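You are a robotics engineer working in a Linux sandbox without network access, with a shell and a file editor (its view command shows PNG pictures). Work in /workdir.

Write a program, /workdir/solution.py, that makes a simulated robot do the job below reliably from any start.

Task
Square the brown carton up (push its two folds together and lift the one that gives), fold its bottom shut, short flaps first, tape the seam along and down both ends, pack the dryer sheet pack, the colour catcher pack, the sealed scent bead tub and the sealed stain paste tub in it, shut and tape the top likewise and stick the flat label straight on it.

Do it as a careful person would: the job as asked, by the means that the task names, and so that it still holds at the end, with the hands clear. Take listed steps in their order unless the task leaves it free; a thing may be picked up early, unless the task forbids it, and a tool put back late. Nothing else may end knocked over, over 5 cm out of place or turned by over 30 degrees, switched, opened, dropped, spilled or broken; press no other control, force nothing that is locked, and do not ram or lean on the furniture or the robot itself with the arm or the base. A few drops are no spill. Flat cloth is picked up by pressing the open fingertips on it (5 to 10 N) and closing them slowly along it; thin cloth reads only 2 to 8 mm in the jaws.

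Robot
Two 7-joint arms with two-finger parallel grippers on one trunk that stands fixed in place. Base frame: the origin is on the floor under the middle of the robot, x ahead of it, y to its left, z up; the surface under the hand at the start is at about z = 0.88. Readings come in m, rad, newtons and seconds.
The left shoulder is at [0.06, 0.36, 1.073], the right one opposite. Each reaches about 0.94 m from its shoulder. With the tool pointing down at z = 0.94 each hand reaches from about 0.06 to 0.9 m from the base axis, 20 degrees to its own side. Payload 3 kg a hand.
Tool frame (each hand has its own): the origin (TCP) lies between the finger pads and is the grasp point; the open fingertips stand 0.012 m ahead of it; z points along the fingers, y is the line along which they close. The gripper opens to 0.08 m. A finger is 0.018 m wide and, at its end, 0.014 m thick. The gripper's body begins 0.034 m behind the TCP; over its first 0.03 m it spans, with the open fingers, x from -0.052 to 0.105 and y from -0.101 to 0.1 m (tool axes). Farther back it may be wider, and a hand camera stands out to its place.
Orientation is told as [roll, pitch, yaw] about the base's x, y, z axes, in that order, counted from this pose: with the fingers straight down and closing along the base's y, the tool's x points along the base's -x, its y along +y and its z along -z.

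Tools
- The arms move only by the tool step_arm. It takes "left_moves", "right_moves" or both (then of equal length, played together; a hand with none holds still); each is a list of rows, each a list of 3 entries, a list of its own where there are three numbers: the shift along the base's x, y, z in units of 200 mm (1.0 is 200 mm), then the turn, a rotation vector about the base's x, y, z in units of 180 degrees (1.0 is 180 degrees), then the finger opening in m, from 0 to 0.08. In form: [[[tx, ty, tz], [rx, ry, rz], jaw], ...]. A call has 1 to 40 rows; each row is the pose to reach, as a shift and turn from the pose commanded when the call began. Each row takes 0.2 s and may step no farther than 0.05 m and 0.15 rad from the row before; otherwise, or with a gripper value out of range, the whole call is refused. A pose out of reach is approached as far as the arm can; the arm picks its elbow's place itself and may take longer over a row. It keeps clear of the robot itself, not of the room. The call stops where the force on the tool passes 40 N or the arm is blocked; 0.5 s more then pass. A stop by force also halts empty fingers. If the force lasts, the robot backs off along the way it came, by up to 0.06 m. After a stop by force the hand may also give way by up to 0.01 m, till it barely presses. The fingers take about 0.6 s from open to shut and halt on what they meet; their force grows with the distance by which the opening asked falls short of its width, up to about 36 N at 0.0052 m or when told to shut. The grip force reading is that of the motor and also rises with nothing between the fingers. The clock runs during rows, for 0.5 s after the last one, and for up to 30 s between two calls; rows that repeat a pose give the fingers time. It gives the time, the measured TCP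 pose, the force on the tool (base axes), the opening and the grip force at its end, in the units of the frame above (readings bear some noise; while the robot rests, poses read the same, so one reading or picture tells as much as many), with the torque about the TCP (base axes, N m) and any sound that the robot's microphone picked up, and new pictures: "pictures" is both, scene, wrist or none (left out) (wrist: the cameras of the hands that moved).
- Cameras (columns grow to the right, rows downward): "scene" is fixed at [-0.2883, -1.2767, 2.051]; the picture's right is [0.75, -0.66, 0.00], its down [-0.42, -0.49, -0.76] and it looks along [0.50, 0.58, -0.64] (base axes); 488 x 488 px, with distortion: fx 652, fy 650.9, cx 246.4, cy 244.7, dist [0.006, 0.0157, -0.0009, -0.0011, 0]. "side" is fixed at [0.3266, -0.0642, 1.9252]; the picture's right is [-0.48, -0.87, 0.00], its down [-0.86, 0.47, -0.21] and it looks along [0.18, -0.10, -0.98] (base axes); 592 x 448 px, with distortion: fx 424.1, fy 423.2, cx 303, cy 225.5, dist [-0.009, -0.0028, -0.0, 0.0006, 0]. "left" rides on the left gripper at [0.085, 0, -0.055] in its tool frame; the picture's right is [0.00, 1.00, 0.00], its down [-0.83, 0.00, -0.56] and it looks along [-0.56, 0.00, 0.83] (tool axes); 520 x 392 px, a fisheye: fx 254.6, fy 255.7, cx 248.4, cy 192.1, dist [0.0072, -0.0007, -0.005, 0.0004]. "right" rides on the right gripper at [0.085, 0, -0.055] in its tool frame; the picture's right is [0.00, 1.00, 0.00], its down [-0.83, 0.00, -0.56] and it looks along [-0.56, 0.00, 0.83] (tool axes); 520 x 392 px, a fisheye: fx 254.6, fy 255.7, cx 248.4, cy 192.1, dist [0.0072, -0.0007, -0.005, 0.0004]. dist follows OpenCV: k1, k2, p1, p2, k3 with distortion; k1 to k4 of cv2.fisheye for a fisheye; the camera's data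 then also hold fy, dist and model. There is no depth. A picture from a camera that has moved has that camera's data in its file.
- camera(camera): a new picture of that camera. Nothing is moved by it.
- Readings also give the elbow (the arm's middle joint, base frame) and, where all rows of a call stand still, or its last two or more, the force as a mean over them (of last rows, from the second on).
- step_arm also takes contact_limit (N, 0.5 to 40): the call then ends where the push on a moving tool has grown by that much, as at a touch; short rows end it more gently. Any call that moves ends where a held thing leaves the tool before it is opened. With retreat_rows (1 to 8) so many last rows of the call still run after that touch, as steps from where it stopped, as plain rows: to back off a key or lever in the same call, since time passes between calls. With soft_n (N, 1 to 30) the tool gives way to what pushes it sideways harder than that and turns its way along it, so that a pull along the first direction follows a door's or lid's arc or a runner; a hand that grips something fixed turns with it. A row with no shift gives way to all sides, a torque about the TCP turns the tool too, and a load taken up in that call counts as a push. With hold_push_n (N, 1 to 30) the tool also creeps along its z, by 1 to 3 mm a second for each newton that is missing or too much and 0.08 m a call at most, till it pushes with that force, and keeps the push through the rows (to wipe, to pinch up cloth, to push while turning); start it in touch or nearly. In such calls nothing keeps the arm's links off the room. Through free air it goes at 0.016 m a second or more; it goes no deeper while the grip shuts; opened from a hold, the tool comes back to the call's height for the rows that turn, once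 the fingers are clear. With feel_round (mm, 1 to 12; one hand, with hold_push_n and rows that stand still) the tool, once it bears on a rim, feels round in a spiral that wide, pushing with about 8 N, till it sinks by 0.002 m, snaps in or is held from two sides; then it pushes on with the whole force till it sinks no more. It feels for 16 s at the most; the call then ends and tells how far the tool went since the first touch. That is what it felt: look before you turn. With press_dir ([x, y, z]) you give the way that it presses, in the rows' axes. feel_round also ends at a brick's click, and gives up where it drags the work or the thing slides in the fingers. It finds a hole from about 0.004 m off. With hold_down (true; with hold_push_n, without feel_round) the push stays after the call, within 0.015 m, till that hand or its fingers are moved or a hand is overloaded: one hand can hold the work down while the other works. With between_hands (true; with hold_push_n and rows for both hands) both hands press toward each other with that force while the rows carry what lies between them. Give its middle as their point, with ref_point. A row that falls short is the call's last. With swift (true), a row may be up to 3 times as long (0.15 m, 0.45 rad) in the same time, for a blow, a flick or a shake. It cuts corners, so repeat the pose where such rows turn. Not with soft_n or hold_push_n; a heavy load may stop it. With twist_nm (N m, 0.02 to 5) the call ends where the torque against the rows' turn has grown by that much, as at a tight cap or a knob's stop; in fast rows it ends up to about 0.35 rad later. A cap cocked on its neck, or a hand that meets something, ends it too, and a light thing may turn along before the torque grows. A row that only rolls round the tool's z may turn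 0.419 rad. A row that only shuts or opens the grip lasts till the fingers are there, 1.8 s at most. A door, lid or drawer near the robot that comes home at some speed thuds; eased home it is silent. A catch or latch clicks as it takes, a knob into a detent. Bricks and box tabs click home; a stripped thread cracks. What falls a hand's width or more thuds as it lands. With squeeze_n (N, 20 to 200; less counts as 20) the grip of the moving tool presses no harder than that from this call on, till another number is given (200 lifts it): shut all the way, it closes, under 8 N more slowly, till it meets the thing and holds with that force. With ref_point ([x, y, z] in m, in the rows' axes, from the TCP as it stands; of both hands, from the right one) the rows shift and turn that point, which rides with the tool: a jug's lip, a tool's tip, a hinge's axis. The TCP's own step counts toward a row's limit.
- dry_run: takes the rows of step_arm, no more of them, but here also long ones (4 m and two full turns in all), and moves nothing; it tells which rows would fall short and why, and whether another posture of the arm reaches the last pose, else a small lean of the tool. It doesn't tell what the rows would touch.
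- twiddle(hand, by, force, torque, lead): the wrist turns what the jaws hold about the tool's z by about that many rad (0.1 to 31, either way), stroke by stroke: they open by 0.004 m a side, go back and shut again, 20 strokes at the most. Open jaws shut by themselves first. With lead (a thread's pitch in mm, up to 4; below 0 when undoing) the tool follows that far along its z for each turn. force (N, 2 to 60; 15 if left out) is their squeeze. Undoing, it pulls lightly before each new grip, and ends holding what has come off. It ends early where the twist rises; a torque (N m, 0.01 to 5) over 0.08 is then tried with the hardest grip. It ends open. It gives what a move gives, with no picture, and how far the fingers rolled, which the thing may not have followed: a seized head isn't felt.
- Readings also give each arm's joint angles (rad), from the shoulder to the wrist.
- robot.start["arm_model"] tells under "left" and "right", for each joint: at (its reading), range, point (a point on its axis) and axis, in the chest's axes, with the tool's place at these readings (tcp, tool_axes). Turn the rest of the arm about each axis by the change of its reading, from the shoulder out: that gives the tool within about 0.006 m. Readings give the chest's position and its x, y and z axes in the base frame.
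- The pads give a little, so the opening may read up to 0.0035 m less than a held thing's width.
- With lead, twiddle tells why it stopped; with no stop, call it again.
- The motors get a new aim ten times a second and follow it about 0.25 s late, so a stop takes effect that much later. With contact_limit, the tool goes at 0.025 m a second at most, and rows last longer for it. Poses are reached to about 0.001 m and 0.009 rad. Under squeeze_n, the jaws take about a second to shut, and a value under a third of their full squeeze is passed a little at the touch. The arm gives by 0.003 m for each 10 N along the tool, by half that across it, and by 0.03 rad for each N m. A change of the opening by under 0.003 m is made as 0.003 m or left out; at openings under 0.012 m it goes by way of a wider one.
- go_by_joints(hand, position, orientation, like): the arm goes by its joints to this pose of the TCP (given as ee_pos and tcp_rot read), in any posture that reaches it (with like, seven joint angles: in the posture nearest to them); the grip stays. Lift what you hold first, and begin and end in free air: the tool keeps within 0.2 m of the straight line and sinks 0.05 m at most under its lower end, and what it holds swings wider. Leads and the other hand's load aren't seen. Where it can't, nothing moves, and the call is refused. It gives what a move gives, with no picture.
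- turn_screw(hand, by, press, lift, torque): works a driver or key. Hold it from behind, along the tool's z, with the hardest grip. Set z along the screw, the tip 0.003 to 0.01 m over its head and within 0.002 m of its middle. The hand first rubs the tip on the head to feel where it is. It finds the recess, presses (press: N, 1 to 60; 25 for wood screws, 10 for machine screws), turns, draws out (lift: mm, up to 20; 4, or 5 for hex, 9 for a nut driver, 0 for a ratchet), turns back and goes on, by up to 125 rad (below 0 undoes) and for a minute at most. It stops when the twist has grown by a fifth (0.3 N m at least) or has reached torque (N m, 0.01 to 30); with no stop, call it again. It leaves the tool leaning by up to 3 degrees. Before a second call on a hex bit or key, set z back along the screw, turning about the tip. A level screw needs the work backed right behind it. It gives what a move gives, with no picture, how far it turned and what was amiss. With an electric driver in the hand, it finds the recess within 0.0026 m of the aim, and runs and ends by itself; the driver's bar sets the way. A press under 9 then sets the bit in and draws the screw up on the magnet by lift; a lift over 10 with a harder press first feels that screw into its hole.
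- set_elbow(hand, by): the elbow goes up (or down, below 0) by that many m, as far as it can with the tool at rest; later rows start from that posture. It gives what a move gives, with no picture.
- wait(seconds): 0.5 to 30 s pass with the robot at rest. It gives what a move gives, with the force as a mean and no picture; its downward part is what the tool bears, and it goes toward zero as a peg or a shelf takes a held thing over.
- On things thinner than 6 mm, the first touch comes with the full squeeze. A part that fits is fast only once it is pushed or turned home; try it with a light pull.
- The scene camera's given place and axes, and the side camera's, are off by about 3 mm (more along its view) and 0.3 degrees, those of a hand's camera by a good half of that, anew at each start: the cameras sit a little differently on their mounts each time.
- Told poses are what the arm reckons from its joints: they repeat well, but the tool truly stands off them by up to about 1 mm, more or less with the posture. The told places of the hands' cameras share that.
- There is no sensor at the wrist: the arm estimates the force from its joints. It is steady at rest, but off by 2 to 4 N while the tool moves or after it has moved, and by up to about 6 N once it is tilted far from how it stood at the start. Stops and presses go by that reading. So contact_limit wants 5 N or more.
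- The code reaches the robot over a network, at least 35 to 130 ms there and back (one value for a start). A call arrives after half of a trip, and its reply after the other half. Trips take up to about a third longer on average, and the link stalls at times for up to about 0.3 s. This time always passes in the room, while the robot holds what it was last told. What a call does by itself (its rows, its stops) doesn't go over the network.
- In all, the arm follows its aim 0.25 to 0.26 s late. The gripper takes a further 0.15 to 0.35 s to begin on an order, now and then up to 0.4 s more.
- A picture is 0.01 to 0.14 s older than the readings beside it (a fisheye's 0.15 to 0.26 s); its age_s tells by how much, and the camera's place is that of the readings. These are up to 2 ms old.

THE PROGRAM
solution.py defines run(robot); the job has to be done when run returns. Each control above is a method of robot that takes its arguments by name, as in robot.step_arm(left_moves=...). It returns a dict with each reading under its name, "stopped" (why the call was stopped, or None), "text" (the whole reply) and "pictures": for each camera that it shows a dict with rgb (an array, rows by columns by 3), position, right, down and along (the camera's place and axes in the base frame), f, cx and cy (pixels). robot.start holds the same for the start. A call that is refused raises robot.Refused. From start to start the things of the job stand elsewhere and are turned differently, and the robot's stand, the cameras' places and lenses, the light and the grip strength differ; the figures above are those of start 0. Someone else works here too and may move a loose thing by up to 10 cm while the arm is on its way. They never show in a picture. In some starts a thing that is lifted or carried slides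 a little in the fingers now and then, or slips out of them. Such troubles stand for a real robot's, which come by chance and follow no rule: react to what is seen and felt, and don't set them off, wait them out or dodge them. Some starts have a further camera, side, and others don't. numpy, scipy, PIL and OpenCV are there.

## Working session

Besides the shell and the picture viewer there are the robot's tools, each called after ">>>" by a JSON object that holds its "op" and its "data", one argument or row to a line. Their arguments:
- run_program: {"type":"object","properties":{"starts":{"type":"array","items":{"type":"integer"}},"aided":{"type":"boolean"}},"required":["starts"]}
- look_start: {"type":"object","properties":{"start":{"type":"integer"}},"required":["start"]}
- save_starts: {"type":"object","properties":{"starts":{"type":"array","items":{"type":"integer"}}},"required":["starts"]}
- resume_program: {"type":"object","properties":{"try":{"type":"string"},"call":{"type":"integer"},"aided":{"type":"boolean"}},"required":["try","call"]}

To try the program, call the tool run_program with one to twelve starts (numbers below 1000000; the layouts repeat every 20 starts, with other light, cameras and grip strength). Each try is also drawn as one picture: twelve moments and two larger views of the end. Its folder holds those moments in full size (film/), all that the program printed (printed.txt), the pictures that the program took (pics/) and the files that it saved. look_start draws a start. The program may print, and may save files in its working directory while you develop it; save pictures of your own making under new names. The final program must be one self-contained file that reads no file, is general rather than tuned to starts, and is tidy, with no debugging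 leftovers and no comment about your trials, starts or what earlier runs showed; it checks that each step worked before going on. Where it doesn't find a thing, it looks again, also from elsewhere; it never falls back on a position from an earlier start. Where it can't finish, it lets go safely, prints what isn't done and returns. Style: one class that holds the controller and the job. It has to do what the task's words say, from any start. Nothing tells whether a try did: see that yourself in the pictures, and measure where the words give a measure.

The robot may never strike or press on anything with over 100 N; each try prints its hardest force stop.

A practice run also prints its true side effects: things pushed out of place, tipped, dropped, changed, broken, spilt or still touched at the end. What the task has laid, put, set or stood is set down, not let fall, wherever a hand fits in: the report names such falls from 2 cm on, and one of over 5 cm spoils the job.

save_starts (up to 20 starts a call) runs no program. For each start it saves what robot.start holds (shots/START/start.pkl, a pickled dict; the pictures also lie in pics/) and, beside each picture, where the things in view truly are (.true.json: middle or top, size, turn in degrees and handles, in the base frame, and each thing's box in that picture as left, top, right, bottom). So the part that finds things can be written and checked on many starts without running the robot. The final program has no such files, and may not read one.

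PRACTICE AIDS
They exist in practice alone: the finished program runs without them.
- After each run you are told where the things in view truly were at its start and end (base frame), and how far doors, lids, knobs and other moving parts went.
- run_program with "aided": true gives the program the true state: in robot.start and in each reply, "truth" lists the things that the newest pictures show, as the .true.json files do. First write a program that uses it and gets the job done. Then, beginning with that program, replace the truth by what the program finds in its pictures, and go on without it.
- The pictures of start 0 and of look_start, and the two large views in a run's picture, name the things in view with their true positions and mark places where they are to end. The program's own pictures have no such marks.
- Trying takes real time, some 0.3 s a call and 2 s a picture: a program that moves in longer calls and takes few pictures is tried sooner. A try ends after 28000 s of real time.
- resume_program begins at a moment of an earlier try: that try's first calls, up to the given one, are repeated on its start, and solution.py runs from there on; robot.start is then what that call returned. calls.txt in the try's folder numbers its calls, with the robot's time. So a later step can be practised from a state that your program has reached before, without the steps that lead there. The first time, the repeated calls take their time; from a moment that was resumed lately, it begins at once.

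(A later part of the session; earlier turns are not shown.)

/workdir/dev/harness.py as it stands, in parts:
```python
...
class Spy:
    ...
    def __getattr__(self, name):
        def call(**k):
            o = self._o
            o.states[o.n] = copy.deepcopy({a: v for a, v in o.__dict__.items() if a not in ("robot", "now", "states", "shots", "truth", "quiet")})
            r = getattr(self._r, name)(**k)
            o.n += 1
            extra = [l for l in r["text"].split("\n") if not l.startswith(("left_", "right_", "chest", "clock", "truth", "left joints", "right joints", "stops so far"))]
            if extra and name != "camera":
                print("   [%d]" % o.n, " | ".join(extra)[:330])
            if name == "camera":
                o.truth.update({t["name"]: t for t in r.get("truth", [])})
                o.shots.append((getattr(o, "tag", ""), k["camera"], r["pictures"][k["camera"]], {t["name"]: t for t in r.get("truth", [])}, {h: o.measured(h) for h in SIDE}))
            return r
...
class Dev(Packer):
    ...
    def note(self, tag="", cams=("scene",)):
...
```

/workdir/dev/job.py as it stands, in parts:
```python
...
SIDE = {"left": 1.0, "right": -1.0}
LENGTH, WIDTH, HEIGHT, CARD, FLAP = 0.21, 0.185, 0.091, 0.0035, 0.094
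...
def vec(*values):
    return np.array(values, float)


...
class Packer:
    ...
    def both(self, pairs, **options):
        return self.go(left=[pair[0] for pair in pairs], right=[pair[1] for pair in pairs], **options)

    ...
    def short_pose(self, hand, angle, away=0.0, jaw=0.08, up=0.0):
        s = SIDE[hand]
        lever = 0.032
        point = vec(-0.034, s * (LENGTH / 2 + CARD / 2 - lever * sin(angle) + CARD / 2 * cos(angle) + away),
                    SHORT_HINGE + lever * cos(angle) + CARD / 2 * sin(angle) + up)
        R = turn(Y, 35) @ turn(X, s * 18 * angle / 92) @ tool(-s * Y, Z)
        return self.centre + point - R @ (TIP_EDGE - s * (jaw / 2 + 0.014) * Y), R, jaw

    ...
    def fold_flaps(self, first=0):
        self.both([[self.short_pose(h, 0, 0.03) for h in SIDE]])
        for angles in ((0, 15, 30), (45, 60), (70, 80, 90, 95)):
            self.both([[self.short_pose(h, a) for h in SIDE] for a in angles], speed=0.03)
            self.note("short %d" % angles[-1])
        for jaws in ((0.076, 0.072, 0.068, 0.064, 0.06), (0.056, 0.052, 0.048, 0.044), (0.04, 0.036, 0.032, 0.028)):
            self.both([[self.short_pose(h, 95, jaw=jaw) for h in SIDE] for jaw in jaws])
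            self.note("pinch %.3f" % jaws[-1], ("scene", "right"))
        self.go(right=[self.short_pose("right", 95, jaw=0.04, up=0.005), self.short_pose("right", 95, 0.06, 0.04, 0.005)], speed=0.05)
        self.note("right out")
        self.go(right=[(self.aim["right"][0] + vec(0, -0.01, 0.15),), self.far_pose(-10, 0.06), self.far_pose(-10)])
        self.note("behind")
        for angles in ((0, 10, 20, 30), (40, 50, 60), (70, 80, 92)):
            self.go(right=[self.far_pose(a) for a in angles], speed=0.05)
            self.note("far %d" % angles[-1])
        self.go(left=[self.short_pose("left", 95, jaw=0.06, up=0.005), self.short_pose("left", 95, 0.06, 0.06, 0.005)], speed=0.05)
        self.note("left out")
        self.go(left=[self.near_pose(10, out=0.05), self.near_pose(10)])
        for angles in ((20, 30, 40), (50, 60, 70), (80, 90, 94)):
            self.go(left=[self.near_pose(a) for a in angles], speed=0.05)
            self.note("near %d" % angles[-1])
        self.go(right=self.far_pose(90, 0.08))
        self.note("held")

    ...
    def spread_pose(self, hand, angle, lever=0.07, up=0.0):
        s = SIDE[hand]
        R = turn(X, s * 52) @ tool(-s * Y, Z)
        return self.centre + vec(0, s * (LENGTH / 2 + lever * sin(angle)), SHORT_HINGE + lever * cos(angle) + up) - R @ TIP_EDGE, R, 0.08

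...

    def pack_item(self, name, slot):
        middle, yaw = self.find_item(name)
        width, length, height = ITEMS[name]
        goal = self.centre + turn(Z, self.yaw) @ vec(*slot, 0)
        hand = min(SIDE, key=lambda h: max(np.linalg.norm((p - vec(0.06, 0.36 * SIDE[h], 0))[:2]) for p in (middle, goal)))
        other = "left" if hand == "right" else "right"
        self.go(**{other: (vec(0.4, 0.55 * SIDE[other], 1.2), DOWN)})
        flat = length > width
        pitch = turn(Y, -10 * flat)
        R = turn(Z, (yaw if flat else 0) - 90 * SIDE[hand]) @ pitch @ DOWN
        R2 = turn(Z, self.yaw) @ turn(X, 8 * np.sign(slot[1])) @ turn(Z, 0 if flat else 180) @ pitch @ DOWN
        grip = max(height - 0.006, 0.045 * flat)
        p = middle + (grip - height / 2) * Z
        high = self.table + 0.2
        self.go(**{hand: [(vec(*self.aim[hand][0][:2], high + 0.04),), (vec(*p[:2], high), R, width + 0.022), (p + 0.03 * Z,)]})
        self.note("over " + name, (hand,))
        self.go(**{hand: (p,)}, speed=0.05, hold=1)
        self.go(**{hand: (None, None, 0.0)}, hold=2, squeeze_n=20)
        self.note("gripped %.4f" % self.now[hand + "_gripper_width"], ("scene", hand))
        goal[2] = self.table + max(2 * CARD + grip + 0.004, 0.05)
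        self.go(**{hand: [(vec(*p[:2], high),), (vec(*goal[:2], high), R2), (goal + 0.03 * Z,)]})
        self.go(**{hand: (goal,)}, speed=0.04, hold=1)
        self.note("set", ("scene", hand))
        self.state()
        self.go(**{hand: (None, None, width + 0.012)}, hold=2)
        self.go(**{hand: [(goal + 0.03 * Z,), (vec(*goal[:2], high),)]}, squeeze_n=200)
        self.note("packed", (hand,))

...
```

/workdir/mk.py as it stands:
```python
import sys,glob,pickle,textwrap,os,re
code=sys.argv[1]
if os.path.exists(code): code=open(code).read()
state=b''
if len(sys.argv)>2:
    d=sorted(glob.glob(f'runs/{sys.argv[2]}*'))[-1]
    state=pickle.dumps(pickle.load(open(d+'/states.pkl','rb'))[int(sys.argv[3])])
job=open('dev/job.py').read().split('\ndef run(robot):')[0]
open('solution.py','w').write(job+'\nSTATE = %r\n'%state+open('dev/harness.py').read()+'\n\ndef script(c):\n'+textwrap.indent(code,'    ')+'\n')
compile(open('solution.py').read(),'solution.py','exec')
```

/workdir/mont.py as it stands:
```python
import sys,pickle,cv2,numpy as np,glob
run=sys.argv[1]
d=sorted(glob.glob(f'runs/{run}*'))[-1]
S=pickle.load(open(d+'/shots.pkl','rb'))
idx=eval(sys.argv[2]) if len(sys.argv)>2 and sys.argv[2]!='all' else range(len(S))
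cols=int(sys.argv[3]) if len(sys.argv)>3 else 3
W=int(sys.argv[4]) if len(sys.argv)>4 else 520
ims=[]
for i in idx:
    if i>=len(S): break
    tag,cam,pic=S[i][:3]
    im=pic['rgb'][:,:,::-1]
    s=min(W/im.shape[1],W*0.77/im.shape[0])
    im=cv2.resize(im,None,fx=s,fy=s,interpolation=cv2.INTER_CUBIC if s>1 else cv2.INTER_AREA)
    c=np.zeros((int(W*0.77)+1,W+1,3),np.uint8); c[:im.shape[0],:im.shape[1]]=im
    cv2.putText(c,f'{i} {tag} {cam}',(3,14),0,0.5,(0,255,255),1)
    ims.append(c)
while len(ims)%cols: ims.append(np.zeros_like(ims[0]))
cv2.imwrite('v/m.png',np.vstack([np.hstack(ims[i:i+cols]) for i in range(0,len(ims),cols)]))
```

```bash
cd /workdir && cat ak.py && ls runs | tail -3 && cat runs/048*/printed.txt | cut -c1-260 && ls runs/048*
```

```text
"""analytic panda IK + sphere model (dev only)"""
import numpy as np
LO=np.array([-2.862,-1.728,-2.862,0.105,-2.862,-0.576,-3.648]); HI=np.array([2.862,1.728,2.862,3.037,2.862,3.124,2.077])
def Rz(a):
    c,s=np.cos(a),np.sin(a); o=np.zeros_like(a); return np.stack([np.stack([c,-s,o],-1),np.stack([s,c,o],-1),np.stack([o,o,o+1],-1)],-2)
def Ry(a):
    c,s=np.cos(a),np.sin(a); o=np.zeros_like(a); return np.stack([np.stack([c,o,s],-1),np.stack([o,o+1,o],-1),np.stack([-s,o,c],-1)],-2)
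def SH(h): return np.array([.06,.36 if h=='left' else -.36,1.073])
def wrap(a): return (a+np.pi)%(2*np.pi)-np.pi
def iks(h,p,R,n=240):
    s=-1 if h=='left' else 1
    q7=np.linspace(LO[6],HI[6],n)*s
    R6=R@Rz(-q7); d=p-R6@np.array([-.088,0,.207])-SH(h)
    l1,l2=np.hypot(.0825,.316),np.hypot(.0825,.384)
    c=((d*d).sum(1)-l1*l1-l2*l2)/(2*l1*l2); ok=np.abs(c)<1
    q4=np.arccos(np.clip(c,-1,1))+np.arctan2(.0825,.316)+np.arctan2(.0825,.384)
    v4=Ry(-q4)@np.array([.0825,0,.316])+np.array([-.0825,0,.384])
    v6=np.einsum('nji,nj->ni',R6,d)
    sn=-v6[:,1]/v4[:,0]; ok&=np.abs(sn)<1
    out=[]
    for q5 in (np.arcsin(np.clip(sn,-1,1)),wrap(np.pi-np.arcsin(np.clip(sn,-1,1)))):
        q6=np.arctan2(np.cos(q5)*v4[:,0],v4[:,2])-np.arctan2(v6[:,0],v6[:,2]); q6=wrap(q6-1.3)+1.3
        R3=R6@Ry(-q6)@Rz(-q5)@Ry(-q4)
        q2=np.arccos(np.clip(R3[:,2,2],-1,1)); q1=np.arctan2(R3[:,1,2],R3[:,0,2]); q3=np.arctan2(R3[:,2,1],-R3[:,2,0])
        for a,b,e in ((q1,q2,q3),(wrap(q1+np.pi),-q2,wrap(q3+np.pi))):
            out.append(np.stack([a*s,b,e*s,q4,q5*s,q6,q7*s],1)[ok])
    Q=np.vstack(out); return Q[margin(Q)>0]
def margin(Q): return np.minimum(np.minimum(Q-LO,HI-Q).min(-1),(Q[...,3]-0.467)*0.6)
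def seg(a,b,r,n): return [(*(np.array(a)+(np.array(b)-np.array(a))*t),r) for t in np.linspace(0,1,n)]
LINK={0:seg((0,0,-.3),(0,0,-.06),.065,4),2:seg((0,-.06,0),(0,.06,0),.062,3),3:seg((0,0,.09),(0,0,.24),.06,3),4:seg((0,-.05,0),(0,.05,0),.06,2),
      5:seg((0,0,-.31),(0,0,-.19),.057,3)+seg((0,.06,-.15),(0,.08,0),.04,4),6:seg((0,-.0,0),(0,.07,0),.05,2),7:seg((0,0,-.04),(0,0,.08),.048,3)+seg((0,-.07,.135),(0,.07,.135),.035,5)+[(.085,0,.145,.025),(-.04,0,.15,.025),(0,.045,.195,.02),(0,-.045,.195,.02)]}
LINK={k:np.array(v) for k,v in LINK.items()}
RAD=np.concatenate([v[:,3] for v in LINK.values()]); IDX=np.concatenate([[k]*len(v) for k,v in LINK.items()])
def body(h,Q):
    s=-1 if h=='left' else 1; n=len(Q); out=[]
    def add(k,R,o): out.append(np.einsum('nij,kj->nki',R,LINK[k][:,:3])+o[:,None])
    o=np.tile(SH(h),(n,1)); add(0,np.tile(np.eye(3),(n,1,1)),o)
    R=Rz(s*Q[:,0])@Ry(Q[:,1]); add(2,R,o); R=R@Rz(s*Q[:,2]); add(3,R,o)
    o=o+R@np.array([.0825,0,.316]); R=R@Ry(Q[:,3]); add(4,R,o)
    o=o+R@np.array([-.0825,0,.384]); R=R@Rz(s*Q[:,4]); add(5,R,o); R=R@Ry(Q[:,5]); add(6,R,o)
    o=o+R@np.array([-.088,0,0]); R=R@Rz(s*Q[:,6]); add(7,R,o)
    return np.concatenate(out,1)
if __name__=='__main__':
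    from kin import fk
    for h,q in (('left',[0.64,0.61,0.44,1.41,0.44,0.75,1.96]),('right',[0.7,-0.96,-0.8,2.62,-1.2,0.6,-2.2])):
        p,R,_,_=fk(h,q); Q=iks(h,p,R); k=np.abs(Q-q).sum(1).argmin(); print(len(Q),Q[k].round(2),margin(Q).max())
046_start11
047_start11
048_start11
[209] over paste [0.409, -0.319, 0.927] 90.0 90 a=89.8 bB=90 fB=90 ft=1 rB=90 rt=-74 F [-2. -0.  0.] [ 0. -2. -1.] err [0 0 0] [1 1 0]
[213] gripped 0.0521 [0.409, -0.319, 0.927] 90.0 90 a=89.8 bB=90 fB=90 ft=1 rB=90 rt=-86 F [-2. -1.  0.] [-1. -1. -1.] err [0 0 0] [1 0 1]
[217] set [0.409, -0.319, 0.927] 90.0 90 a=89.8 bB=90 fB=90 ft=1 lB=90 lt=-73 rB=90 F [-2.  0.  1.] [ 0. -1. -1.] err [0 0 0] [0 0 0]
[217]  t=370.6
     l p=[0.4    0.5502 1.1999] F=[-1.7, 0.2, 1.4] T=[-0.3, -0.22, -0.12] w=0.0799 q=[ 0.9  -1.1  -0.84  2.2  -0.75  1.79  0.24]
     r p=[ 0.4687 -0.3552  0.9305] F=[0.0, -1.4, -1.4] T=[0.2, 0.02, 0.12] w=0.0521 q=[ 0.77 -0.22 -0.75  2.66 -0.46  0.7  -2.75]
[220] packed [0.409, -0.319, 0.927] 90.0 90 a=89.8 fB=90 ft=1 lB=90 lt=-73 rt=-74 F [-2.  0.  1.] [-2. -1. -2.] err [0 0 0] [1 0 0]
[224] over bead [0.409, -0.319, 0.927] 90.0 90 a=89.8 bB=90 fB=90 ft=1 rB=90 rt=-74 F [-1. -0. -0.] [-1. -2. -0.] err [0 0 0] [1 0 1]
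[228] gripped 0.0482 [0.409, -0.319, 0.927] 90.0 90 a=89.8 bB=90 fB=90 ft=1 rB=90 rt=-74 F [-1. -0. -0.] [ 0. -2. -0.] err [0 0 0] [1 0 1]
[232] set [0.409, -0.319, 0.927] 90.0 90 a=89.8 bB=90 fB=90 ft=1 lB=90 rB=90 rt=-74 F [-1. -1. -0.] [ 0. -1. -2.] err [0 0 0] [1 0 0]
[232]  t=389.3
     l p=[0.3999 0.5501 1.2   ] F=[-1.2, -0.8, -0.5] T=[0.06, -0.07, -0.06] w=0.0799 q=[ 0.9  -1.1  -0.84  2.2  -0.75  1.79  0.24]
     r p=[ 0.4689 -0.2811  0.9334] F=[0.3, -1.1, -1.8] T=[0.17, 0.07, 0.0] w=0.0482 q=[ 0.91 -0.22 -0.78  2.67 -0.04  0.62 -2.97]
[235] packed [0.409, -0.319, 0.927] 90.0 90 a=89.8 fB=90 ft=1 lt=-73 rB=90 rt=-74 F [-1.  0. -0.] [ 0. -2. -0.] err [0 0 0] [1 0 0]
[239] over catcher [0.409, -0.319, 0.927] 90.0 90 a=89.8 bB=90 fB=90 rB=90 rt=-74 F [-2.  1.  0.] [-2. -0. -1.] err [0 0 0] [1 0 0]
[243] gripped 0.0308 [0.409, -0.319, 0.927] 90.0 90 a=89.8 bB=90 fB=90 rB=90 rt=-90 F [-2.  1. -1.] [ 1. -1.  1.] err [0 0 0] [0 0 1]
   [245] the right forearm leant on something, up to 38 N | hardest press of base, trunk or arm so far: 37 N | stopped in row 5 (right hand): the arm was blocked (forearm on something outside); the commanded pose is now the measured one
[247] set [0.409, -0.319, 0.927] 90.0 90 a=89.8 bB=90 fB=90 lB=90 lt=-73 rB=90 F [-2. -0. -0.] [-0. -0.  1.] err [0 0 0] [0 0 0]
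[247]  t=407.8
     l p=[0.3999 0.5503 1.1999] F=[-1.8, -0.4, -0.4] T=[-0.13, -0.16, -0.14] w=0.0799 q=[ 0.9  -1.1  -0.84  2.2  -0.75  1.78  0.24]
     r p=[ 0.5493 -0.3485  0.944 ] F=[-0.5, -0.5, 0.8] T=[0.07, 0.0, 0.04] w=0.0308 q=[ 0.37 -0.03 -0.34  2.53 -0.32  0.48  0.29]
   [248] the right forearm leant on something, up to 13 N | hardest press of base, trunk or arm so far: 37 N
   [249] the right forearm leant on something, up to 12 N | hardest press of base, trunk or arm so far: 37 N
[250] packed [0.409, -0.319, 0.927] 90.0 90 a=89.8 bB=90 ft=2 lB=90 lt=-73 rt=-74 F [-1. -0. -0.] [-1. -2.  1.] err [0 0 0] [-1 -1  0]
   [252] hardest press of base, trunk or arm so far: 37 N
   [253] hardest press of base, trunk or arm so far: 37 N
[254] over dryer [0.409, -0.319, 0.927] 90.0 90 a=89.8 bB=90 rB=90 rt=-74 F [-1.  0.  1.] [ 1. -1. -1.] err [0 0 0] [ 0  0 -1]
   [255] hardest press of base, trunk or arm so far: 37 N
   [256] hardest press of base, trunk or arm so far: 37 N
[258] gripped 0.0352 [0.409, -0.319, 0.927] 90.0 90 a=89.8 bB=90 fB=90 rB=90 rt=-74 F [-1.  0.  1.] [-2. -0. -0.] err [0 0 0] [ 0  0 -1]
   [259] hardest press of base, trunk or arm so far: 37 N
   [260] hardest press of base, trunk or arm so far: 37 N
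[262] set [0.409, -0.319, 0.927] 90.0 90 a=89.8 bB=90 fB=90 lB=90 rB=90 rt=-74 F [-1. -1.  1.] [-1. -4. -0.] err [0 0 0] [0 0 0]
[262]  t=426.2
     l p=[0.4    0.5501 1.1999] F=[-1.3, -1.0, 1.0] T=[-0.06, -0.15, 0.02] w=0.0799 q=[ 0.9  -1.1  -0.84  2.2  -0.75  1.78  0.24]
     r p=[ 0.5456 -0.2895  0.9356] F=[-1.0, -3.8, -0.1] T=[0.32, -0.08, -0.01] w=0.0352 q=[ 0.49 -0.01 -0.35  2.54  0.26  0.44 -0.08]
   [263] hardest press of base, trunk or arm so far: 37 N
   [264] hardest press of base, trunk or arm so far: 37 N
[265] packed [0.409, -0.319, 0.927] 90.0 90 a=89.8 bB=90 ft=2 lt=-73 rB=90 rt=-74 F [-0. -1.  2.] [-1. -3.  0.] err [0 0 0] [0 0 0]
calls.txt
film
film.png
pics
printed.txt
shots.pkl
solution.py
states.pkl
```

```bash
cd /workdir && python3 - <<'E'
s=open('dev/job.py').read()
s=s.replace('''    def pack_item(self''','''    def raise_flaps(self):
        def under(hand, angle, lever=0.072, up=0.0):
            p, R, jaw = self.spread_pose(hand, angle, lever, up)
            return p - R @ vec(0.018 + CARD, 0, 0), R, jaw

        self.both([[under(h, 90, 0.105, up) for h in SIDE] for up in (0.17, 0)])
        self.note("outside")
        for angles in ((90,), (80, 70), (60, 50), (40, 30), (15, 0), (-10, -22)):
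            self.both([[under(h, a) for h in SIDE] for a in angles], speed=0.04)
            self.note("raise %d" % angles[-1])
        self.now = self.robot.wait(seconds=5)
        self.both([[under(h, a) for h in SIDE] for a in (0, 20, 40)], speed=0.06)
        self.note("raised")

    def pack_item(self''')
s=s.replace("self.both([[self.short_pose(h, 0, 0.03) for h in SIDE]])","self.both([[self.short_pose(h, 0, 0.06, up=0.02) for h in SIDE], [self.short_pose(h, 0, 0.03) for h in SIDE]])\n        self.note('beside')\n        self.state()")
s=s.replace("((0.076, 0.072, 0.068, 0.064, 0.06), (0.056, 0.052, 0.048, 0.044), (0.04, 0.036, 0.032, 0.028))","((0.076, 0.072, 0.068, 0.064, 0.06), (0.056, 0.052, 0.048, 0.044, 0.04))")
open('dev/job.py','w').write(s)
E
python3 mk.py "c.find_carton()
c.go(left=(c.spot+vec(-0.03,0.3,0.3),turn(X,52)@tool(-Y,Z)),right=(c.spot+vec(-0.03,-0.22,0.3),turn(X,-52)@tool(Y,Z)))
c.state()
c.raise_flaps()
c.find_carton()
c.fold_flaps()
c.state()" 048 265
```

```text
(no output)
```

>>> {"op": "resume_program", "data": {
  "try": "048",
  "call": 265,
  "aided": true
}}

```text
refused: try: one of 037_start11, 038_start11, 039_start11, 040_start11, 041_start11, 042_start11, 043_start11, 044_start11, 045_start11, 046_start11, 047_start11, 048_start11
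```

>>> {"op": "resume_program", "data": {
  "try": "048_start11",
  "call": 265,
  "aided": true
}}

```text
start 11: the program ran to its end; ended at 489 s after 55 calls; force stops 0; side effects: welcome back top is still touched; welcome front top is still touched; picture: runs/049_start11/film.png
truly, at the start (base frame, m): brown carton middle [0.553, -0.233, 0.882], turned -89.0 degrees; dryer sheet pack middle [0.52, 0.075, 0.917], turned -90.0 degrees; brown carton inside top [0.513, -0.234, 0.976], turned -89.0 degrees; colour catcher pack middle [0.52, -0.035, 0.915], turned -90.0 degrees; sealed scent bead tub middle [0.44, 0.075, 0.916], turned -90.0 degrees; sealed stain paste tub middle [0.44, -0.035, 0.912], turned -90.0 degrees; flat label middle [0.64, 0.02, 0.967], turned -90.0 degrees; label feeder middle [0.666, 0.02, 0.929], turned -90.0 degrees; supplies work board middle [0.565, 0.02, 0.886], turned -90.0 degrees; brown carton back bottom flap middle [0.464, -0.42, 0.892], turned to 0.0 degrees (shut 90.0, open 0.0); brown carton back wall middle [0.557, -0.418, 0.892], turned to 178.0 degrees (shut 90.0, open 0.0); brown carton right bottom flap middle [0.469, -0.433, 0.885], turned to -0.0 degrees (shut 90.0, open 0.0); brown carton right wall middle [0.557, -0.431, 0.885], turned to 2.0 degrees (shut 90.0, open 0.0); brown carton back top flap middle [0.65, -0.416, 0.892], turned to 0.0 degrees (shut 90.0, open 0.0); brown carton right top flap middle [0.646, -0.429, 0.885], turned to -0.0 degrees (shut 90.0, open 0.0); brown carton front bottom flap middle [0.46, -0.235, 0.882], turned to 0.0 degrees (shut 90.0, open 0.0)
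truly, at the end (base frame, m): brown carton middle [0.411, -0.32, 0.927], turned 90.0 degrees; dryer sheet pack middle [0.549, -0.285, 0.912], turned 180.0 degrees; brown carton inside top [0.506, -0.321, 0.888], turned 90.0 degrees; colour catcher pack middle [0.554, -0.356, 0.91], turned 180.0 degrees; sealed scent bead tub middle [0.472, -0.278, 0.911], turned 0.0 degrees; sealed stain paste tub middle [0.471, -0.362, 0.907], turned -2.0 degrees; flat label middle [0.64, 0.02, 0.967], turned -90.0 degrees; brown carton right top flap middle [0.506, -0.261, 0.969], turned to 89.9 degrees (shut 90.0, open 0.0); brown carton right wall middle [0.507, -0.214, 0.927], turned to 89.8 degrees (shut 90.0, open 0.0); brown carton back top flap middle [0.553, -0.321, 0.973], turned to 90.2 degrees (shut 90.0, open 0.0); brown carton front top flap middle [0.458, -0.321, 0.973], turned to 90.2 degrees (shut 90.0, open 0.0); brown carton right bottom flap middle [0.506, -0.261, 0.885], turned to 89.8 degrees (shut 90.0, open 0.0); brown carton left top flap middle [0.505, -0.381, 0.969], turned to 89.9 degrees (shut 90.0, open 0.0); brown carton back wall middle [0.6, -0.322, 0.927], turned to 90.2 degrees (shut 90.0, open 0.0); brown carton front bottom flap middle [0.458, -0.321, 0.882], turned to 90.0 degrees (shut 90.0, open 0.0); brown carton back bottom flap middle [0.553, -0.321, 0.882], turned to 90.0 degrees (shut 90.0, open 0.0)
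truly, parts that move: brown carton back bottom flap turns from 90 (shut) to 0 (open) degrees: 0 at the start, 0 to 90.1 on the way, 90 at the end; brown carton back wall turns from 90 (shut) to 0 (open) degrees: 178 at the start, 90.2 to 178 on the way, 90.2 at the end; brown carton right bottom flap turns from 90 (shut) to 0 (open) degrees: -0 at the start, -0 to 89.8 on the way, 89.8 at the end; brown carton right wall turns from 90 (shut) to 0 (open) degrees: 2 at the start, 2 to 89.8 on the way, 89.8 at the end; brown carton back top flap turns from 90 (shut) to 0 (open) degrees: 0 at the start, -0.6 to 90.3 on the way, 90.2 at the end; brown carton right top flap turns from 90 (shut) to 0 (open) degrees: -0 at the start, -90.9 to 90 on the way, 89.9 at the end; brown carton front bottom flap turns from 90 (shut) to 0 (open) degrees: 0 at the start, 0 to 90.1 on the way, 90 at the end; brown carton left top flap turns from 90 (shut) to 0 (open) degrees: -73.5 at the start, -73.5 to 92 on the way, 89.9 at the end
se, trunk or arm so far: 37 N
[299] pinch 0.040 [0.411, -0.319, 0.927] 90.0 90 a=89.8 fB=90 ft=31 lB=90 lt=90 rB=90 rt=88 F [-5.  2.  8.] [-4. -3.  8.] err [-1  0  4] [-1 -1  3]
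   [300] hardest press of base, trunk or arm so far: 37 N
[301] right out [0.412, -0.321, 0.927] 90.0 90 a=89.8 fB=90 ft=29 lB=90 lt=86 rB=90 rt=88 F [-4. -0.  8.] [-0.  1. -1.] err [-1 -1  4] [-1  0  0]
   [302] hardest press of base, trunk or arm so far: 37 N
[303] behind [0.412, -0.321, 0.927] 90.0 90 a=89.8 bB=90 fB=90 ft=29 lt=86 rB=90 rt=88 F [-5.  0.  8.] [-2.  0. -1.] err [-1 -1  4] [ 0  0 -1]
   [304] hardest press of base, trunk or arm so far: 37 N
[305] far 30 [0.411, -0.321, 0.927] 90.0 90 a=89.8 bt=31 fB=90 ft=29 lt=86 rB=90 rt=88 F [-4. -0.  8.] [ 4.  0. -1.] err [-1 -1  4] [1 0 0]
   [306] hardest press of base, trunk or arm so far: 37 N
[307] far 60 [0.411, -0.321, 0.927] 90.0 90 a=89.8 bB=90 bt=61 ft=29 lt=88 rB=90 rt=88 F [-4. -0.  8.] [ 5. -1.  0.] err [-1 -1  4] [ 1 -1  1]
   [308] hardest press of base, trunk or arm so far: 37 N
[309] far 92 [0.411, -0.321, 0.927] 90.0 90 a=89.8 bB=90 bt=90 ft=29 lB=90 lt=90 rt=90 F [-4. -1.  7.] [-1. -2.  6.] err [-1 -1  4] [1 0 3]
   [310] hardest press of base, trunk or arm so far: 37 N
[311] left out [0.411, -0.32, 0.927] 90.0 90 a=89.8 bB=90 bt=90 ft=13 lB=90 lt=90 rt=90 F [-3. -3.  0.] [-1. -2.  6.] err [0 0 0] [1 0 3]
   [312] hardest press of base, trunk or arm so far: 37 N
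   [313] hardest press of base, trunk or arm so far: 37 N
[314] near 40 [0.411, -0.32, 0.927] 90.0 90 a=89.8 bB=90 bt=90 ft=36 lB=90 lt=90 rt=90 F [-5. -2.  4.] [-0. -1.  6.] err [-2 -1  2] [1 0 3]
   [315] hardest press of base, trunk or arm so far: 37 N
[316] near 70 [0.411, -0.32, 0.927] 90.0 90 a=89.8 bB=90 bt=90 ft=68 lB=90 lt=90 rt=90 F [-2. -4.  4.] [-1. -1.  6.] err [0 0 2] [1 0 3]
   [317] hardest press of base, trunk or arm so far: 37 N
[318] near 94 [0.411, -0.32, 0.927] 90.0 90 a=89.8 bB=90 bt=90 ft=90 lt=90 rB=90 rt=90 F [-2. -1. 10.] [ 0. -1.  6.] err [2 0 5] [1 0 2]
   [319] hardest press of base, trunk or arm so far: 37 N
[320] held [0.411, -0.32, 0.927] 90.0 90 a=89.8 bB=90 bt=90 fB=90 ft=90 lt=90 rB=90 rt=90 F [-2. -2. 10.] [-1.  1. -2.] err [1 0 5] [0 0 0]
[320]  t=489.0
     l p=[ 0.5039 -0.227   0.9873] F=[-2.0, -1.9, 10.0] T=[0.04, 0.39, 0.39] w=0.0345 q=[ 1.21  0.52 -0.44  1.82  1.91  0.81  0.98]
     r p=[ 0.5388 -0.3391  1.0689] F=[-1.0, 0.8, -1.5] T=[-0.03, 0.08, -0.05] w=0.0801 q=[ 0.35  0.07 -0.32  1.94  0.03  1.57  0.02]
```

```bash
cd /workdir && sed -i 's/"stops so far"))\]/"stops so far", "hardest press"))]/' dev/harness.py && grep -v "^   \[[0-9]*\] hardest" runs/049*/printed.txt | cut -c1-200 | head -22; python3 mont.py 049 "[1,3,5,8,10,14]" 3 480
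```

```text
[267]  t=433.2
     l p=[ 0.4702 -0.0197  1.1798] F=[-1.0, 0.4, -1.2] T=[-0.37, 0.04, 0.04] w=0.0799 q=[ 1.27 -0.26 -0.59  2.18  0.5   0.81  1.96]
     r p=[ 0.4705 -0.5396  1.1796] F=[0.8, 0.0, 0.3] T=[-0.06, 0.04, -0.03] w=0.0482 q=[ 0.11 -0.18 -0.7   1.98  0.43  1.68  0.97]
[269] outside [0.409, -0.319, 0.927] 90.0 90 a=89.8 lB=90 lt=-73 rB=90 rt=-74 F [-1. -1.  1.] [ 0. -1.  0.] err [0 0 0] [0 0 0] gun [121.  49.  76.] 0.0801
[271] raise 90 [0.409, -0.319, 0.927] 90.0 90 a=89.8 lB=90 lt=-73 rB=90 rt=-74 F [-2. -1.  2.] [ 0. -2.  0.] err [0 0 0] [ 0  0 -1] gun [141.  49. 103.] 0.0801
[273] raise 70 [0.409, -0.319, 0.927] 90.0 90 a=89.8 lB=90 lt=-62 rB=90 rt=-63 F [-1. -1. -1.] [-2. -0. -0.] err [-1  0  0] [0 0 0] gun [164.  49.  90.] 0.0801
[275] raise 50 [0.409, -0.319, 0.927] 90.0 90 a=89.8 ft=2 lB=90 lt=-48 rB=90 rt=-48 F [-0.  0. -2.] [ 0. -1. -1.] err [0 0 0] [ 0  0 -1] gun [188.  49.  87.] 0.0799
[277] raise 30 [0.409, -0.319, 0.927] 90.0 90 a=89.8 ft=2 lB=90 lt=-31 rB=90 rt=-31 F [-2.  2. -0.] [-0. -2. -2.] err [0 0 0] [ 0  0 -1]
[279] raise 0 [0.409, -0.319, 0.927] 90.0 90 a=89.8 ft=2 lB=90 rB=90 F [-1.  2. -1.] [-1. -2. -1.] err [0 1 0] [ 0  0 -1]
[281] raise -22 [0.409, -0.319, 0.927] 90.0 90 a=89.8 ft=2 lB=90 lt=24 rB=90 rt=24 F [-1.  2.  1.] [-0. -0. -2.] err [ 0 -1  0] [ 0 -1 -1]
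[284] raised [0.409, -0.319, 0.927] 90.0 90 a=89.8 ft=2 lB=90 lt=5 rB=90 rt=5 F [-1. -3.  1.] [ 1. -1.  1.] err [ 0 -1  0] [0 0 0]
[287] beside [0.409, -0.319, 0.927] 90.0 90 a=89.8 fB=90 ft=2 lB=90 lt=5 rB=90 rt=5 F [-3. -4. -0.] [-1. -2. -0.] err [0 0 0] [ 0  1 -1]
[287]  t=455.9
     l p=[ 0.43   -0.1689  1.0388] F=[-2.7, -3.6, -0.2] T=[-0.3, 0.38, 0.44] w=0.0799 q=[ 1.19  0.25 -0.43  2.24  2.27  1.18  1.18]
     r p=[ 0.4297 -0.469   1.0371] F=[-0.6, -1.7, -0.4] T=[-0.15, -0.25, -0.32] w=0.0801 q=[-0.04  0.31 -0.76  2.22  1.    2.17  1.03]
[289] short 30 [0.409, -0.319, 0.927] 89.0 90 a=89.8 fB=90 ft=2 lB=90 lt=28 rB=90 rt=27 F [-1.  2. -0.] [-1. -7.  1.] err [1 1 0] [ 0 -2  0]
[291] short 60 [0.409, -0.319, 0.927] 89.0 90 a=89.8 fB=90 ft=2 lB=90 lt=58 rB=90 rt=55 F [-2.  3.  4.] [-2. -4.  4.] err [1 2 2] [ 0 -1  0]
[293] short 95 [0.409, -0.319, 0.927] 89.0 90 a=89.8 fB=90 ft=2 lB=90 lt=92 rB=90 rt=88 F [-2.  0.  8.] [-3. -5.  6.] err [0 1 3] [ 0 -2  1]
[296] pinch 0.060 [0.408, -0.319, 0.927] 90.0 90 a=89.8 fB=90 ft=13 lB=90 lt=90 rB=90 rt=88 F [-6.  1.  8.] [-5. -3. 10.] err [-1  1  4] [-1 -1  2]
[299] pinch 0.040 [0.411, -0.319, 0.927] 90.0 90 a=89.8 fB=90 ft=31 lB=90 lt=90 rB=90 rt=88 F [-5.  2.  8.] [-4. -3.  8.] err [-1  0  4] [-1 -1  3]
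[301] right out [0.412, -0.321, 0.927] 90.0 90 a=89.8 fB=90 ft=29 lB=90 lt=86 rB=90 rt=88 F [-4. -0.  8.] [-0.  1. -1.] err [-1 -1  4] [-1  0  0]
[303] behind [0.412, -0.321, 0.927] 90.0 90 a=89.8 bB=90 fB=90 ft=29 lt=86 rB=90 rt=88 F [-5.  0.  8.] [-2.  0. -1.] err [-1 -1  4] [ 0  0 -1]
```

View /workdir/v/m.png

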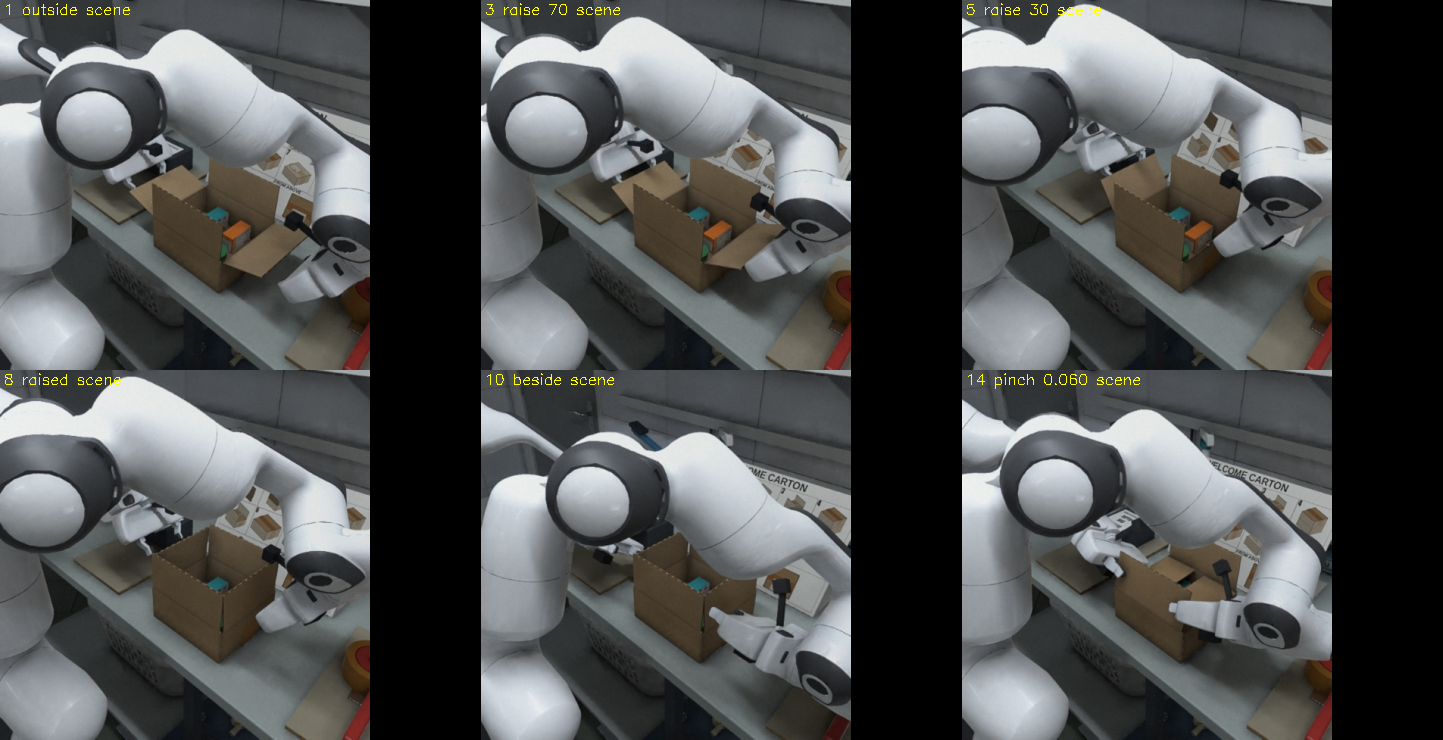

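```bash
cd /workdir && python3 mk.py "c.tape_seam()
c.state()
c.note('end',('scene','left'))" 049 320
```

```text
(no output)
```

>>> {"op": "resume_program", "data": {
  "try": "049_start11",
  "call": 320,
  "aided": true
}}

```text
start 11: the program ran to its end; ended at 639 s after 72 calls; force stops 0; side effects: none; picture: runs/050_start11/film.png
truly, at the start (base frame, m): brown carton middle [0.553, -0.233, 0.882], turned -89.0 degrees; dryer sheet pack middle [0.52, 0.075, 0.917], turned -90.0 degrees; brown carton inside top [0.513, -0.234, 0.976], turned -89.0 degrees; colour catcher pack middle [0.52, -0.035, 0.915], turned -90.0 degrees; sealed scent bead tub middle [0.44, 0.075, 0.916], turned -90.0 degrees; sealed stain paste tub middle [0.44, -0.035, 0.912], turned -90.0 degrees; flat label middle [0.64, 0.02, 0.967], turned -90.0 degrees; label feeder middle [0.666, 0.02, 0.929], turned -90.0 degrees; supplies work board middle [0.565, 0.02, 0.886], turned -90.0 degrees; brown carton back bottom flap middle [0.464, -0.42, 0.892], turned to 0.0 degrees (shut 90.0, open 0.0); brown carton back wall middle [0.557, -0.418, 0.892], turned to 178.0 degrees (shut 90.0, open 0.0); brown carton right bottom flap middle [0.469, -0.433, 0.885], turned to -0.0 degrees (shut 90.0, open 0.0); brown carton right wall middle [0.557, -0.431, 0.885], turned to 2.0 degrees (shut 90.0, open 0.0); brown carton back top flap middle [0.65, -0.416, 0.892], turned to 0.0 degrees (shut 90.0, open 0.0); brown carton right top flap middle [0.646, -0.429, 0.885], turned to -0.0 degrees (shut 90.0, open 0.0); brown carton front bottom flap middle [0.46, -0.235, 0.882], turned to 0.0 degrees (shut 90.0, open 0.0)
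truly, at the end (base frame, m): brown carton middle [0.609, -0.28, 0.927], turned -70.0 degrees; sealed scent bead tub middle [0.568, -0.342, 0.911], turned -160.0 degrees; flat label middle [0.64, 0.02, 0.967], turned -90.0 degrees; red tape gun middle [0.553, -0.683, 0.921], turned 3.0 degrees; tape gun work board middle [0.556, -0.68, 0.886], turned -86.0 degrees; supplies work board middle [0.565, 0.02, 0.886], turned -90.0 degrees; brown carton left wall middle [0.483, -0.213, 0.927], turned to 89.8 degrees (shut 90.0, open 0.0); brown carton left top flap middle [0.5, -0.257, 0.969], turned to 90.0 degrees (shut 90.0, open 0.0); label feeder middle [0.666, 0.02, 0.929], turned -90.0 degrees; brown carton front top flap middle [0.565, -0.297, 0.973], turned to 90.2 degrees (shut 90.0, open 0.0); brown carton back top flap middle [0.476, -0.33, 0.973], turned to 90.3 degrees (shut 90.0, open 0.0); brown carton left bottom flap middle [0.5, -0.257, 0.885], turned to 89.7 degrees (shut 90.0, open 0.0); brown carton right wall middle [0.558, -0.413, 0.927], turned to 89.8 degrees (shut 90.0, open 0.0); wash card middle [0.68, -0.88, 0.881], turned -175.0 degrees; brown carton right top flap middle [0.541, -0.369, 0.969], turned to 90.0 degrees (shut 90.0, open 0.0); brown carton back wall middle [0.432, -0.346, 0.927], turned to 90.2 degrees (shut 90.0, open 0.0)
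truly, parts that move: brown carton back bottom flap turns from 90 (shut) to 0 (open) degrees: 0 at the start, 0 to 90 on the way, 90 at the end; brown carton back wall turns from 90 (shut) to 0 (open) degrees: 178 at the start, 90.2 to 178 on the way, 90.2 at the end; brown carton right bottom flap turns from 90 (shut) to 0 (open) degrees: -0 at the start, -0 to 89.8 on the way, 89.8 at the end; brown carton right wall turns from 90 (shut) to 0 (open) degrees: 2 at the start, 2 to 89.8 on the way, 89.8 at the end; brown carton back top flap turns from 90 (shut) to 0 (open) degrees: 0 at the start, -0.6 to 90.3 on the way, 90.3 at the end; brown carton right top flap turns from 90 (shut) to 0 (open) degrees: -0 at the start, -73.6 to 90 on the way, 90 at the end; brown carton front bottom flap turns from 90 (shut) to 0 (open) degrees: 0 at the start, 0 to 90 on the way, 90 at the end; brown carton front top flap turns from 90 (shut) to 0 (open) degrees: 1.5 at the start, 1.5 to 90.3 on the way, 90.2 at the end
 -0.5, -0.4] T=[-0.01, 0.15, 0.09] w=0.0799 q=[ 1.23 -0.27 -0.56  2.22  0.62  0.77  1.86]
     r p=[ 0.5279 -0.3368  1.1634] F=[1.8, -4.6, 7.8] T=[0.59, 0.27, 0.19] w=0.0220 q=[ 0.85 -0.6  -1.02  2.86 -0.56 -0.56 -3.08]
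   [350] heard: snap
[351] cut [0.431, -0.344, 0.927] 110.0 90 a=89.8 bt=90 ft=90 lt=90 rt=90 F [ 0. -1. -0.] [ 0. -3. -3.] err [0 0 0] [ 0  0 -1] gun [46. 18.  1.] 0.022
[359] pressed [0.431, -0.344, 0.927] 110.0 90 a=89.8 bB=90 bt=90 fB=90 ft=90 lB=90 lt=90 rB=90 rt=90 F [-1. -1. -0.] [-6. -2. 13.] err [-1  0  0] [0 0 6]
[364] slid [0.609, -0.28, 0.927] -70.0 90 a=89.8 bB=90 bt=90 fB=90 ft=90 lB=90 lt=90 rt=90 F [-1. -2. -1.] [-1. -2. -0.] err [0 0 0] [0 0 0]
gun [0.553, -0.682, 0.921] 3.0
[377] by wall [0.609, -0.28, 0.927] -70.0 90 a=89.8 bB=90 bt=90 fB=90 ft=90 lB=90 lt=90 rB=90 rt=90 F [-3.  2. 18.] [ 1. -5. -2.] err [ 1  0 10] [ 0  0 -1] gun [46. 17. -1.] 0.022
[377]  t=608.2
     l p=[ 0.5106 -0.2824  0.9894] F=[-3.0, 2.1, 17.8] T=[-0.08, 0.26, 0.24] w=0.0799 q=[ 1.22  0.64 -0.35  1.57  1.17  0.56  1.76]
     r p=[ 0.6125 -0.5656  1.0465] F=[1.4, -5.2, -2.4] T=[-0.24, 0.06, 0.29] w=0.0220 q=[ 1.16 -1.49 -1.69  2.4  -0.68  0.09 -3.44]
   [378] heard: rip, snap, rip
[379] wall [0.609, -0.28, 0.927] -70.0 90 a=89.8 bB=90 bt=90 fB=90 ft=90 lB=90 lt=90 rB=90 rt=90 F [-4.  3. 18.] [ 3. -8. -5.] err [ 1  0 10] [ 0 -2 -1] gun [46. 19. -2.] 0.0222
   [380] heard: rip, rip, rip
   [383] heard: rip, rip
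[384] top [0.609, -0.28, 0.927] -70.0 90 a=89.8 bB=90 bt=90 fB=90 ft=90 lt=90 rB=90 rt=90 F [ 0. -2.  0.] [ 2. -6. 11.] err [-1  0  0] [ 0 -1  2] gun [47. 16. -2.] 0.022
[384]  t=624.2
     l p=[ 0.4695 -0.0205  1.1803] F=[0.0, -1.7, 0.4] T=[-0.05, 0.31, 0.14] w=0.0799 q=[ 1.22 -0.26 -0.55  2.22  0.62  0.78  1.86]
     r p=[ 0.5288 -0.3373  1.1639] F=[2.4, -5.6, 10.8] T=[0.56, 0.31, 0.25] w=0.0220 q=[ 0.85 -0.6  -1.03  2.86 -0.56 -0.56 -3.08]
   [385] heard: snap
[386] cut [0.609, -0.28, 0.927] -70.0 90 a=89.8 bt=90 ft=90 lB=90 lt=90 rt=90 F [-1. -1.  1.] [ 1. -5. -3.] err [0 0 0] [ 0  0 -1] gun [47. 17. -2.] 0.022
[390]  t=639.3
     l p=[ 0.4702 -0.0205  1.18  ] F=[-0.9, -1.2, 1.0] T=[0.08, 0.28, 0.2] w=0.0799 q=[ 1.22 -0.26 -0.55  2.22  0.62  0.78  1.86]
     r p=[ 0.5076 -0.7023  1.1709] F=[0.1, -2.8, -0.8] T=[0.28, 0.1, 0.04] w=0.0601 q=[-0.24 -0.12 -0.44  1.99  0.12  1.08 -0.78]
[392] end [0.609, -0.28, 0.927] -70.0 90 a=89.8 bt=90 ft=90 lB=90 lt=90 rt=90 F [-1. -1.  1.] [ 0. -3. -1.] err [0 0 0] [-1  0  0] gun [  47.   18. -250.] 0.0601
```

```bash
cd /workdir && cut -c1-200 runs/050*/printed.txt | head -18; python3 -c "
import pickle,glob
S=pickle.load(open(glob.glob('runs/050*')[0]+'/shots.pkl','rb'));print([(i,s[0],s[1]) for i,s in enumerate(S)])"; python3 mont.py 050 "[-6,-4,-2,-1]" 2 640
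```

```text
[326] pressed [0.411, -0.32, 0.927] 89.0 90 a=89.8 bB=90 bt=90 fB=90 ft=90 lB=90 lt=90 rB=90 rt=90 F [-1. -1.  0.] [-4. -1. 13.] err [0 0 0] [1 0 6]
[329] slid [0.431, -0.344, 0.927] 110.0 90 a=89.8 bB=90 bt=52 ft=50 lt=88 rB=90 rt=88 F [-0. -1.  1.] [-2. -3. -2.] err [0 0 0] [ 0  0 -1]
gun [0.552, -0.681, 0.921] 3.0
[342] by wall [0.431, -0.344, 0.927] 110.0 90 a=89.8 bB=90 bt=90 fB=90 ft=90 lt=90 rB=90 rt=90 F [-4. -1. 17.] [ 0. -6. -3.] err [ 0  0 10] [0 0 0] gun [46. 18.  1.] 0.022
[342]  t=526.7
     l p=[ 0.5091 -0.2827  0.989 ] F=[-3.5, -0.6, 17.2] T=[0.01, 0.27, 0.15] w=0.0794 q=[ 1.22  0.64 -0.35  1.57  1.18  0.56  1.75]
     r p=[ 0.6115 -0.5647  1.0469] F=[0.1, -5.7, -3.0] T=[-0.1, 0.1, 0.37] w=0.0220 q=[ 1.16 -1.6  -1.69  2.36 -0.97  0.17 -3.24]
   [343] heard: rip, snap, rip, rip
[344] wall [0.431, -0.344, 0.927] 110.0 90 a=89.8 bB=90 bt=90 fB=90 ft=90 lt=90 rB=90 rt=90 F [-4.  0. 17.] [  1. -11.  -3.] err [ 0  0 10] [ 0 -2 -1] gun [46. 18.  1.] 0.0222
   [345] heard: rip, rip, rip
   [348] heard: rip, rip
[349] top [0.431, -0.344, 0.927] 110.0 90 a=89.8 bt=90 fB=90 ft=90 lB=90 lt=90 rt=90 F [-0. -0. -0.] [ 2. -5.  8.] err [-1  0  0] [ 0 -1  2] gun [46. 17.  1.] 0.022
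[349]  t=542.8
     l p=[ 0.4694 -0.0201  1.1798] F=[-0.3, -0.5, -0.4] T=[-0.01, 0.15, 0.09] w=0.0799 q=[ 1.23 -0.27 -0.56  2.22  0.62  0.77  1.86]
     r p=[ 0.5279 -0.3368  1.1634] F=[1.8, -4.6, 7.8] T=[0.59, 0.27, 0.19] w=0.0220 q=[ 0.85 -0.6  -1.02  2.86 -0.56 -0.56 -3.08]
   [350] heard: snap
[351] cut [0.431, -0.344, 0.927] 110.0 90 a=89.8 bt=90 ft=90 lt=90 rt=90 F [ 0. -1. -0.] [ 0. -3. -3.] err [0 0 0] [ 0  0 -1] gun [46. 18.  1.] 0.022
[359] pressed [0.431, -0.344, 0.927] 110.0 90 a=89.8 bB=90 bt=90 fB=90 ft=90 lB=90 lt=90 rB=90 rt=90 F [-1. -1. -0.] [-6. -2. 13.] err [-1  0  0] [0 0 6]
[(0, '', 'scene'), (1, 'pressed', 'scene'), (2, 'slid', 'scene'), (3, '', 'scene'), (4, 'gun', 'right'), (5, '', 'scene'), (6, 'by wall', 'scene'), (7, 'wall', 'scene'), (8, 'top', 'scene'), (9, 'cut', 'scene'), (10, '', 'scene'), (11, 'pressed', 'scene'), (12, 'slid', 'scene'), (13, '', 'scene'), (14, 'gun', 'right'), (15, '', 'scene'), (16, 'by wall', 'scene'), (17, 'wall', 'scene'), (18, 'top', 'scene'), (19, 'cut', 'scene'), (20, 'end', 'scene'), (21, 'end', 'left')]
```

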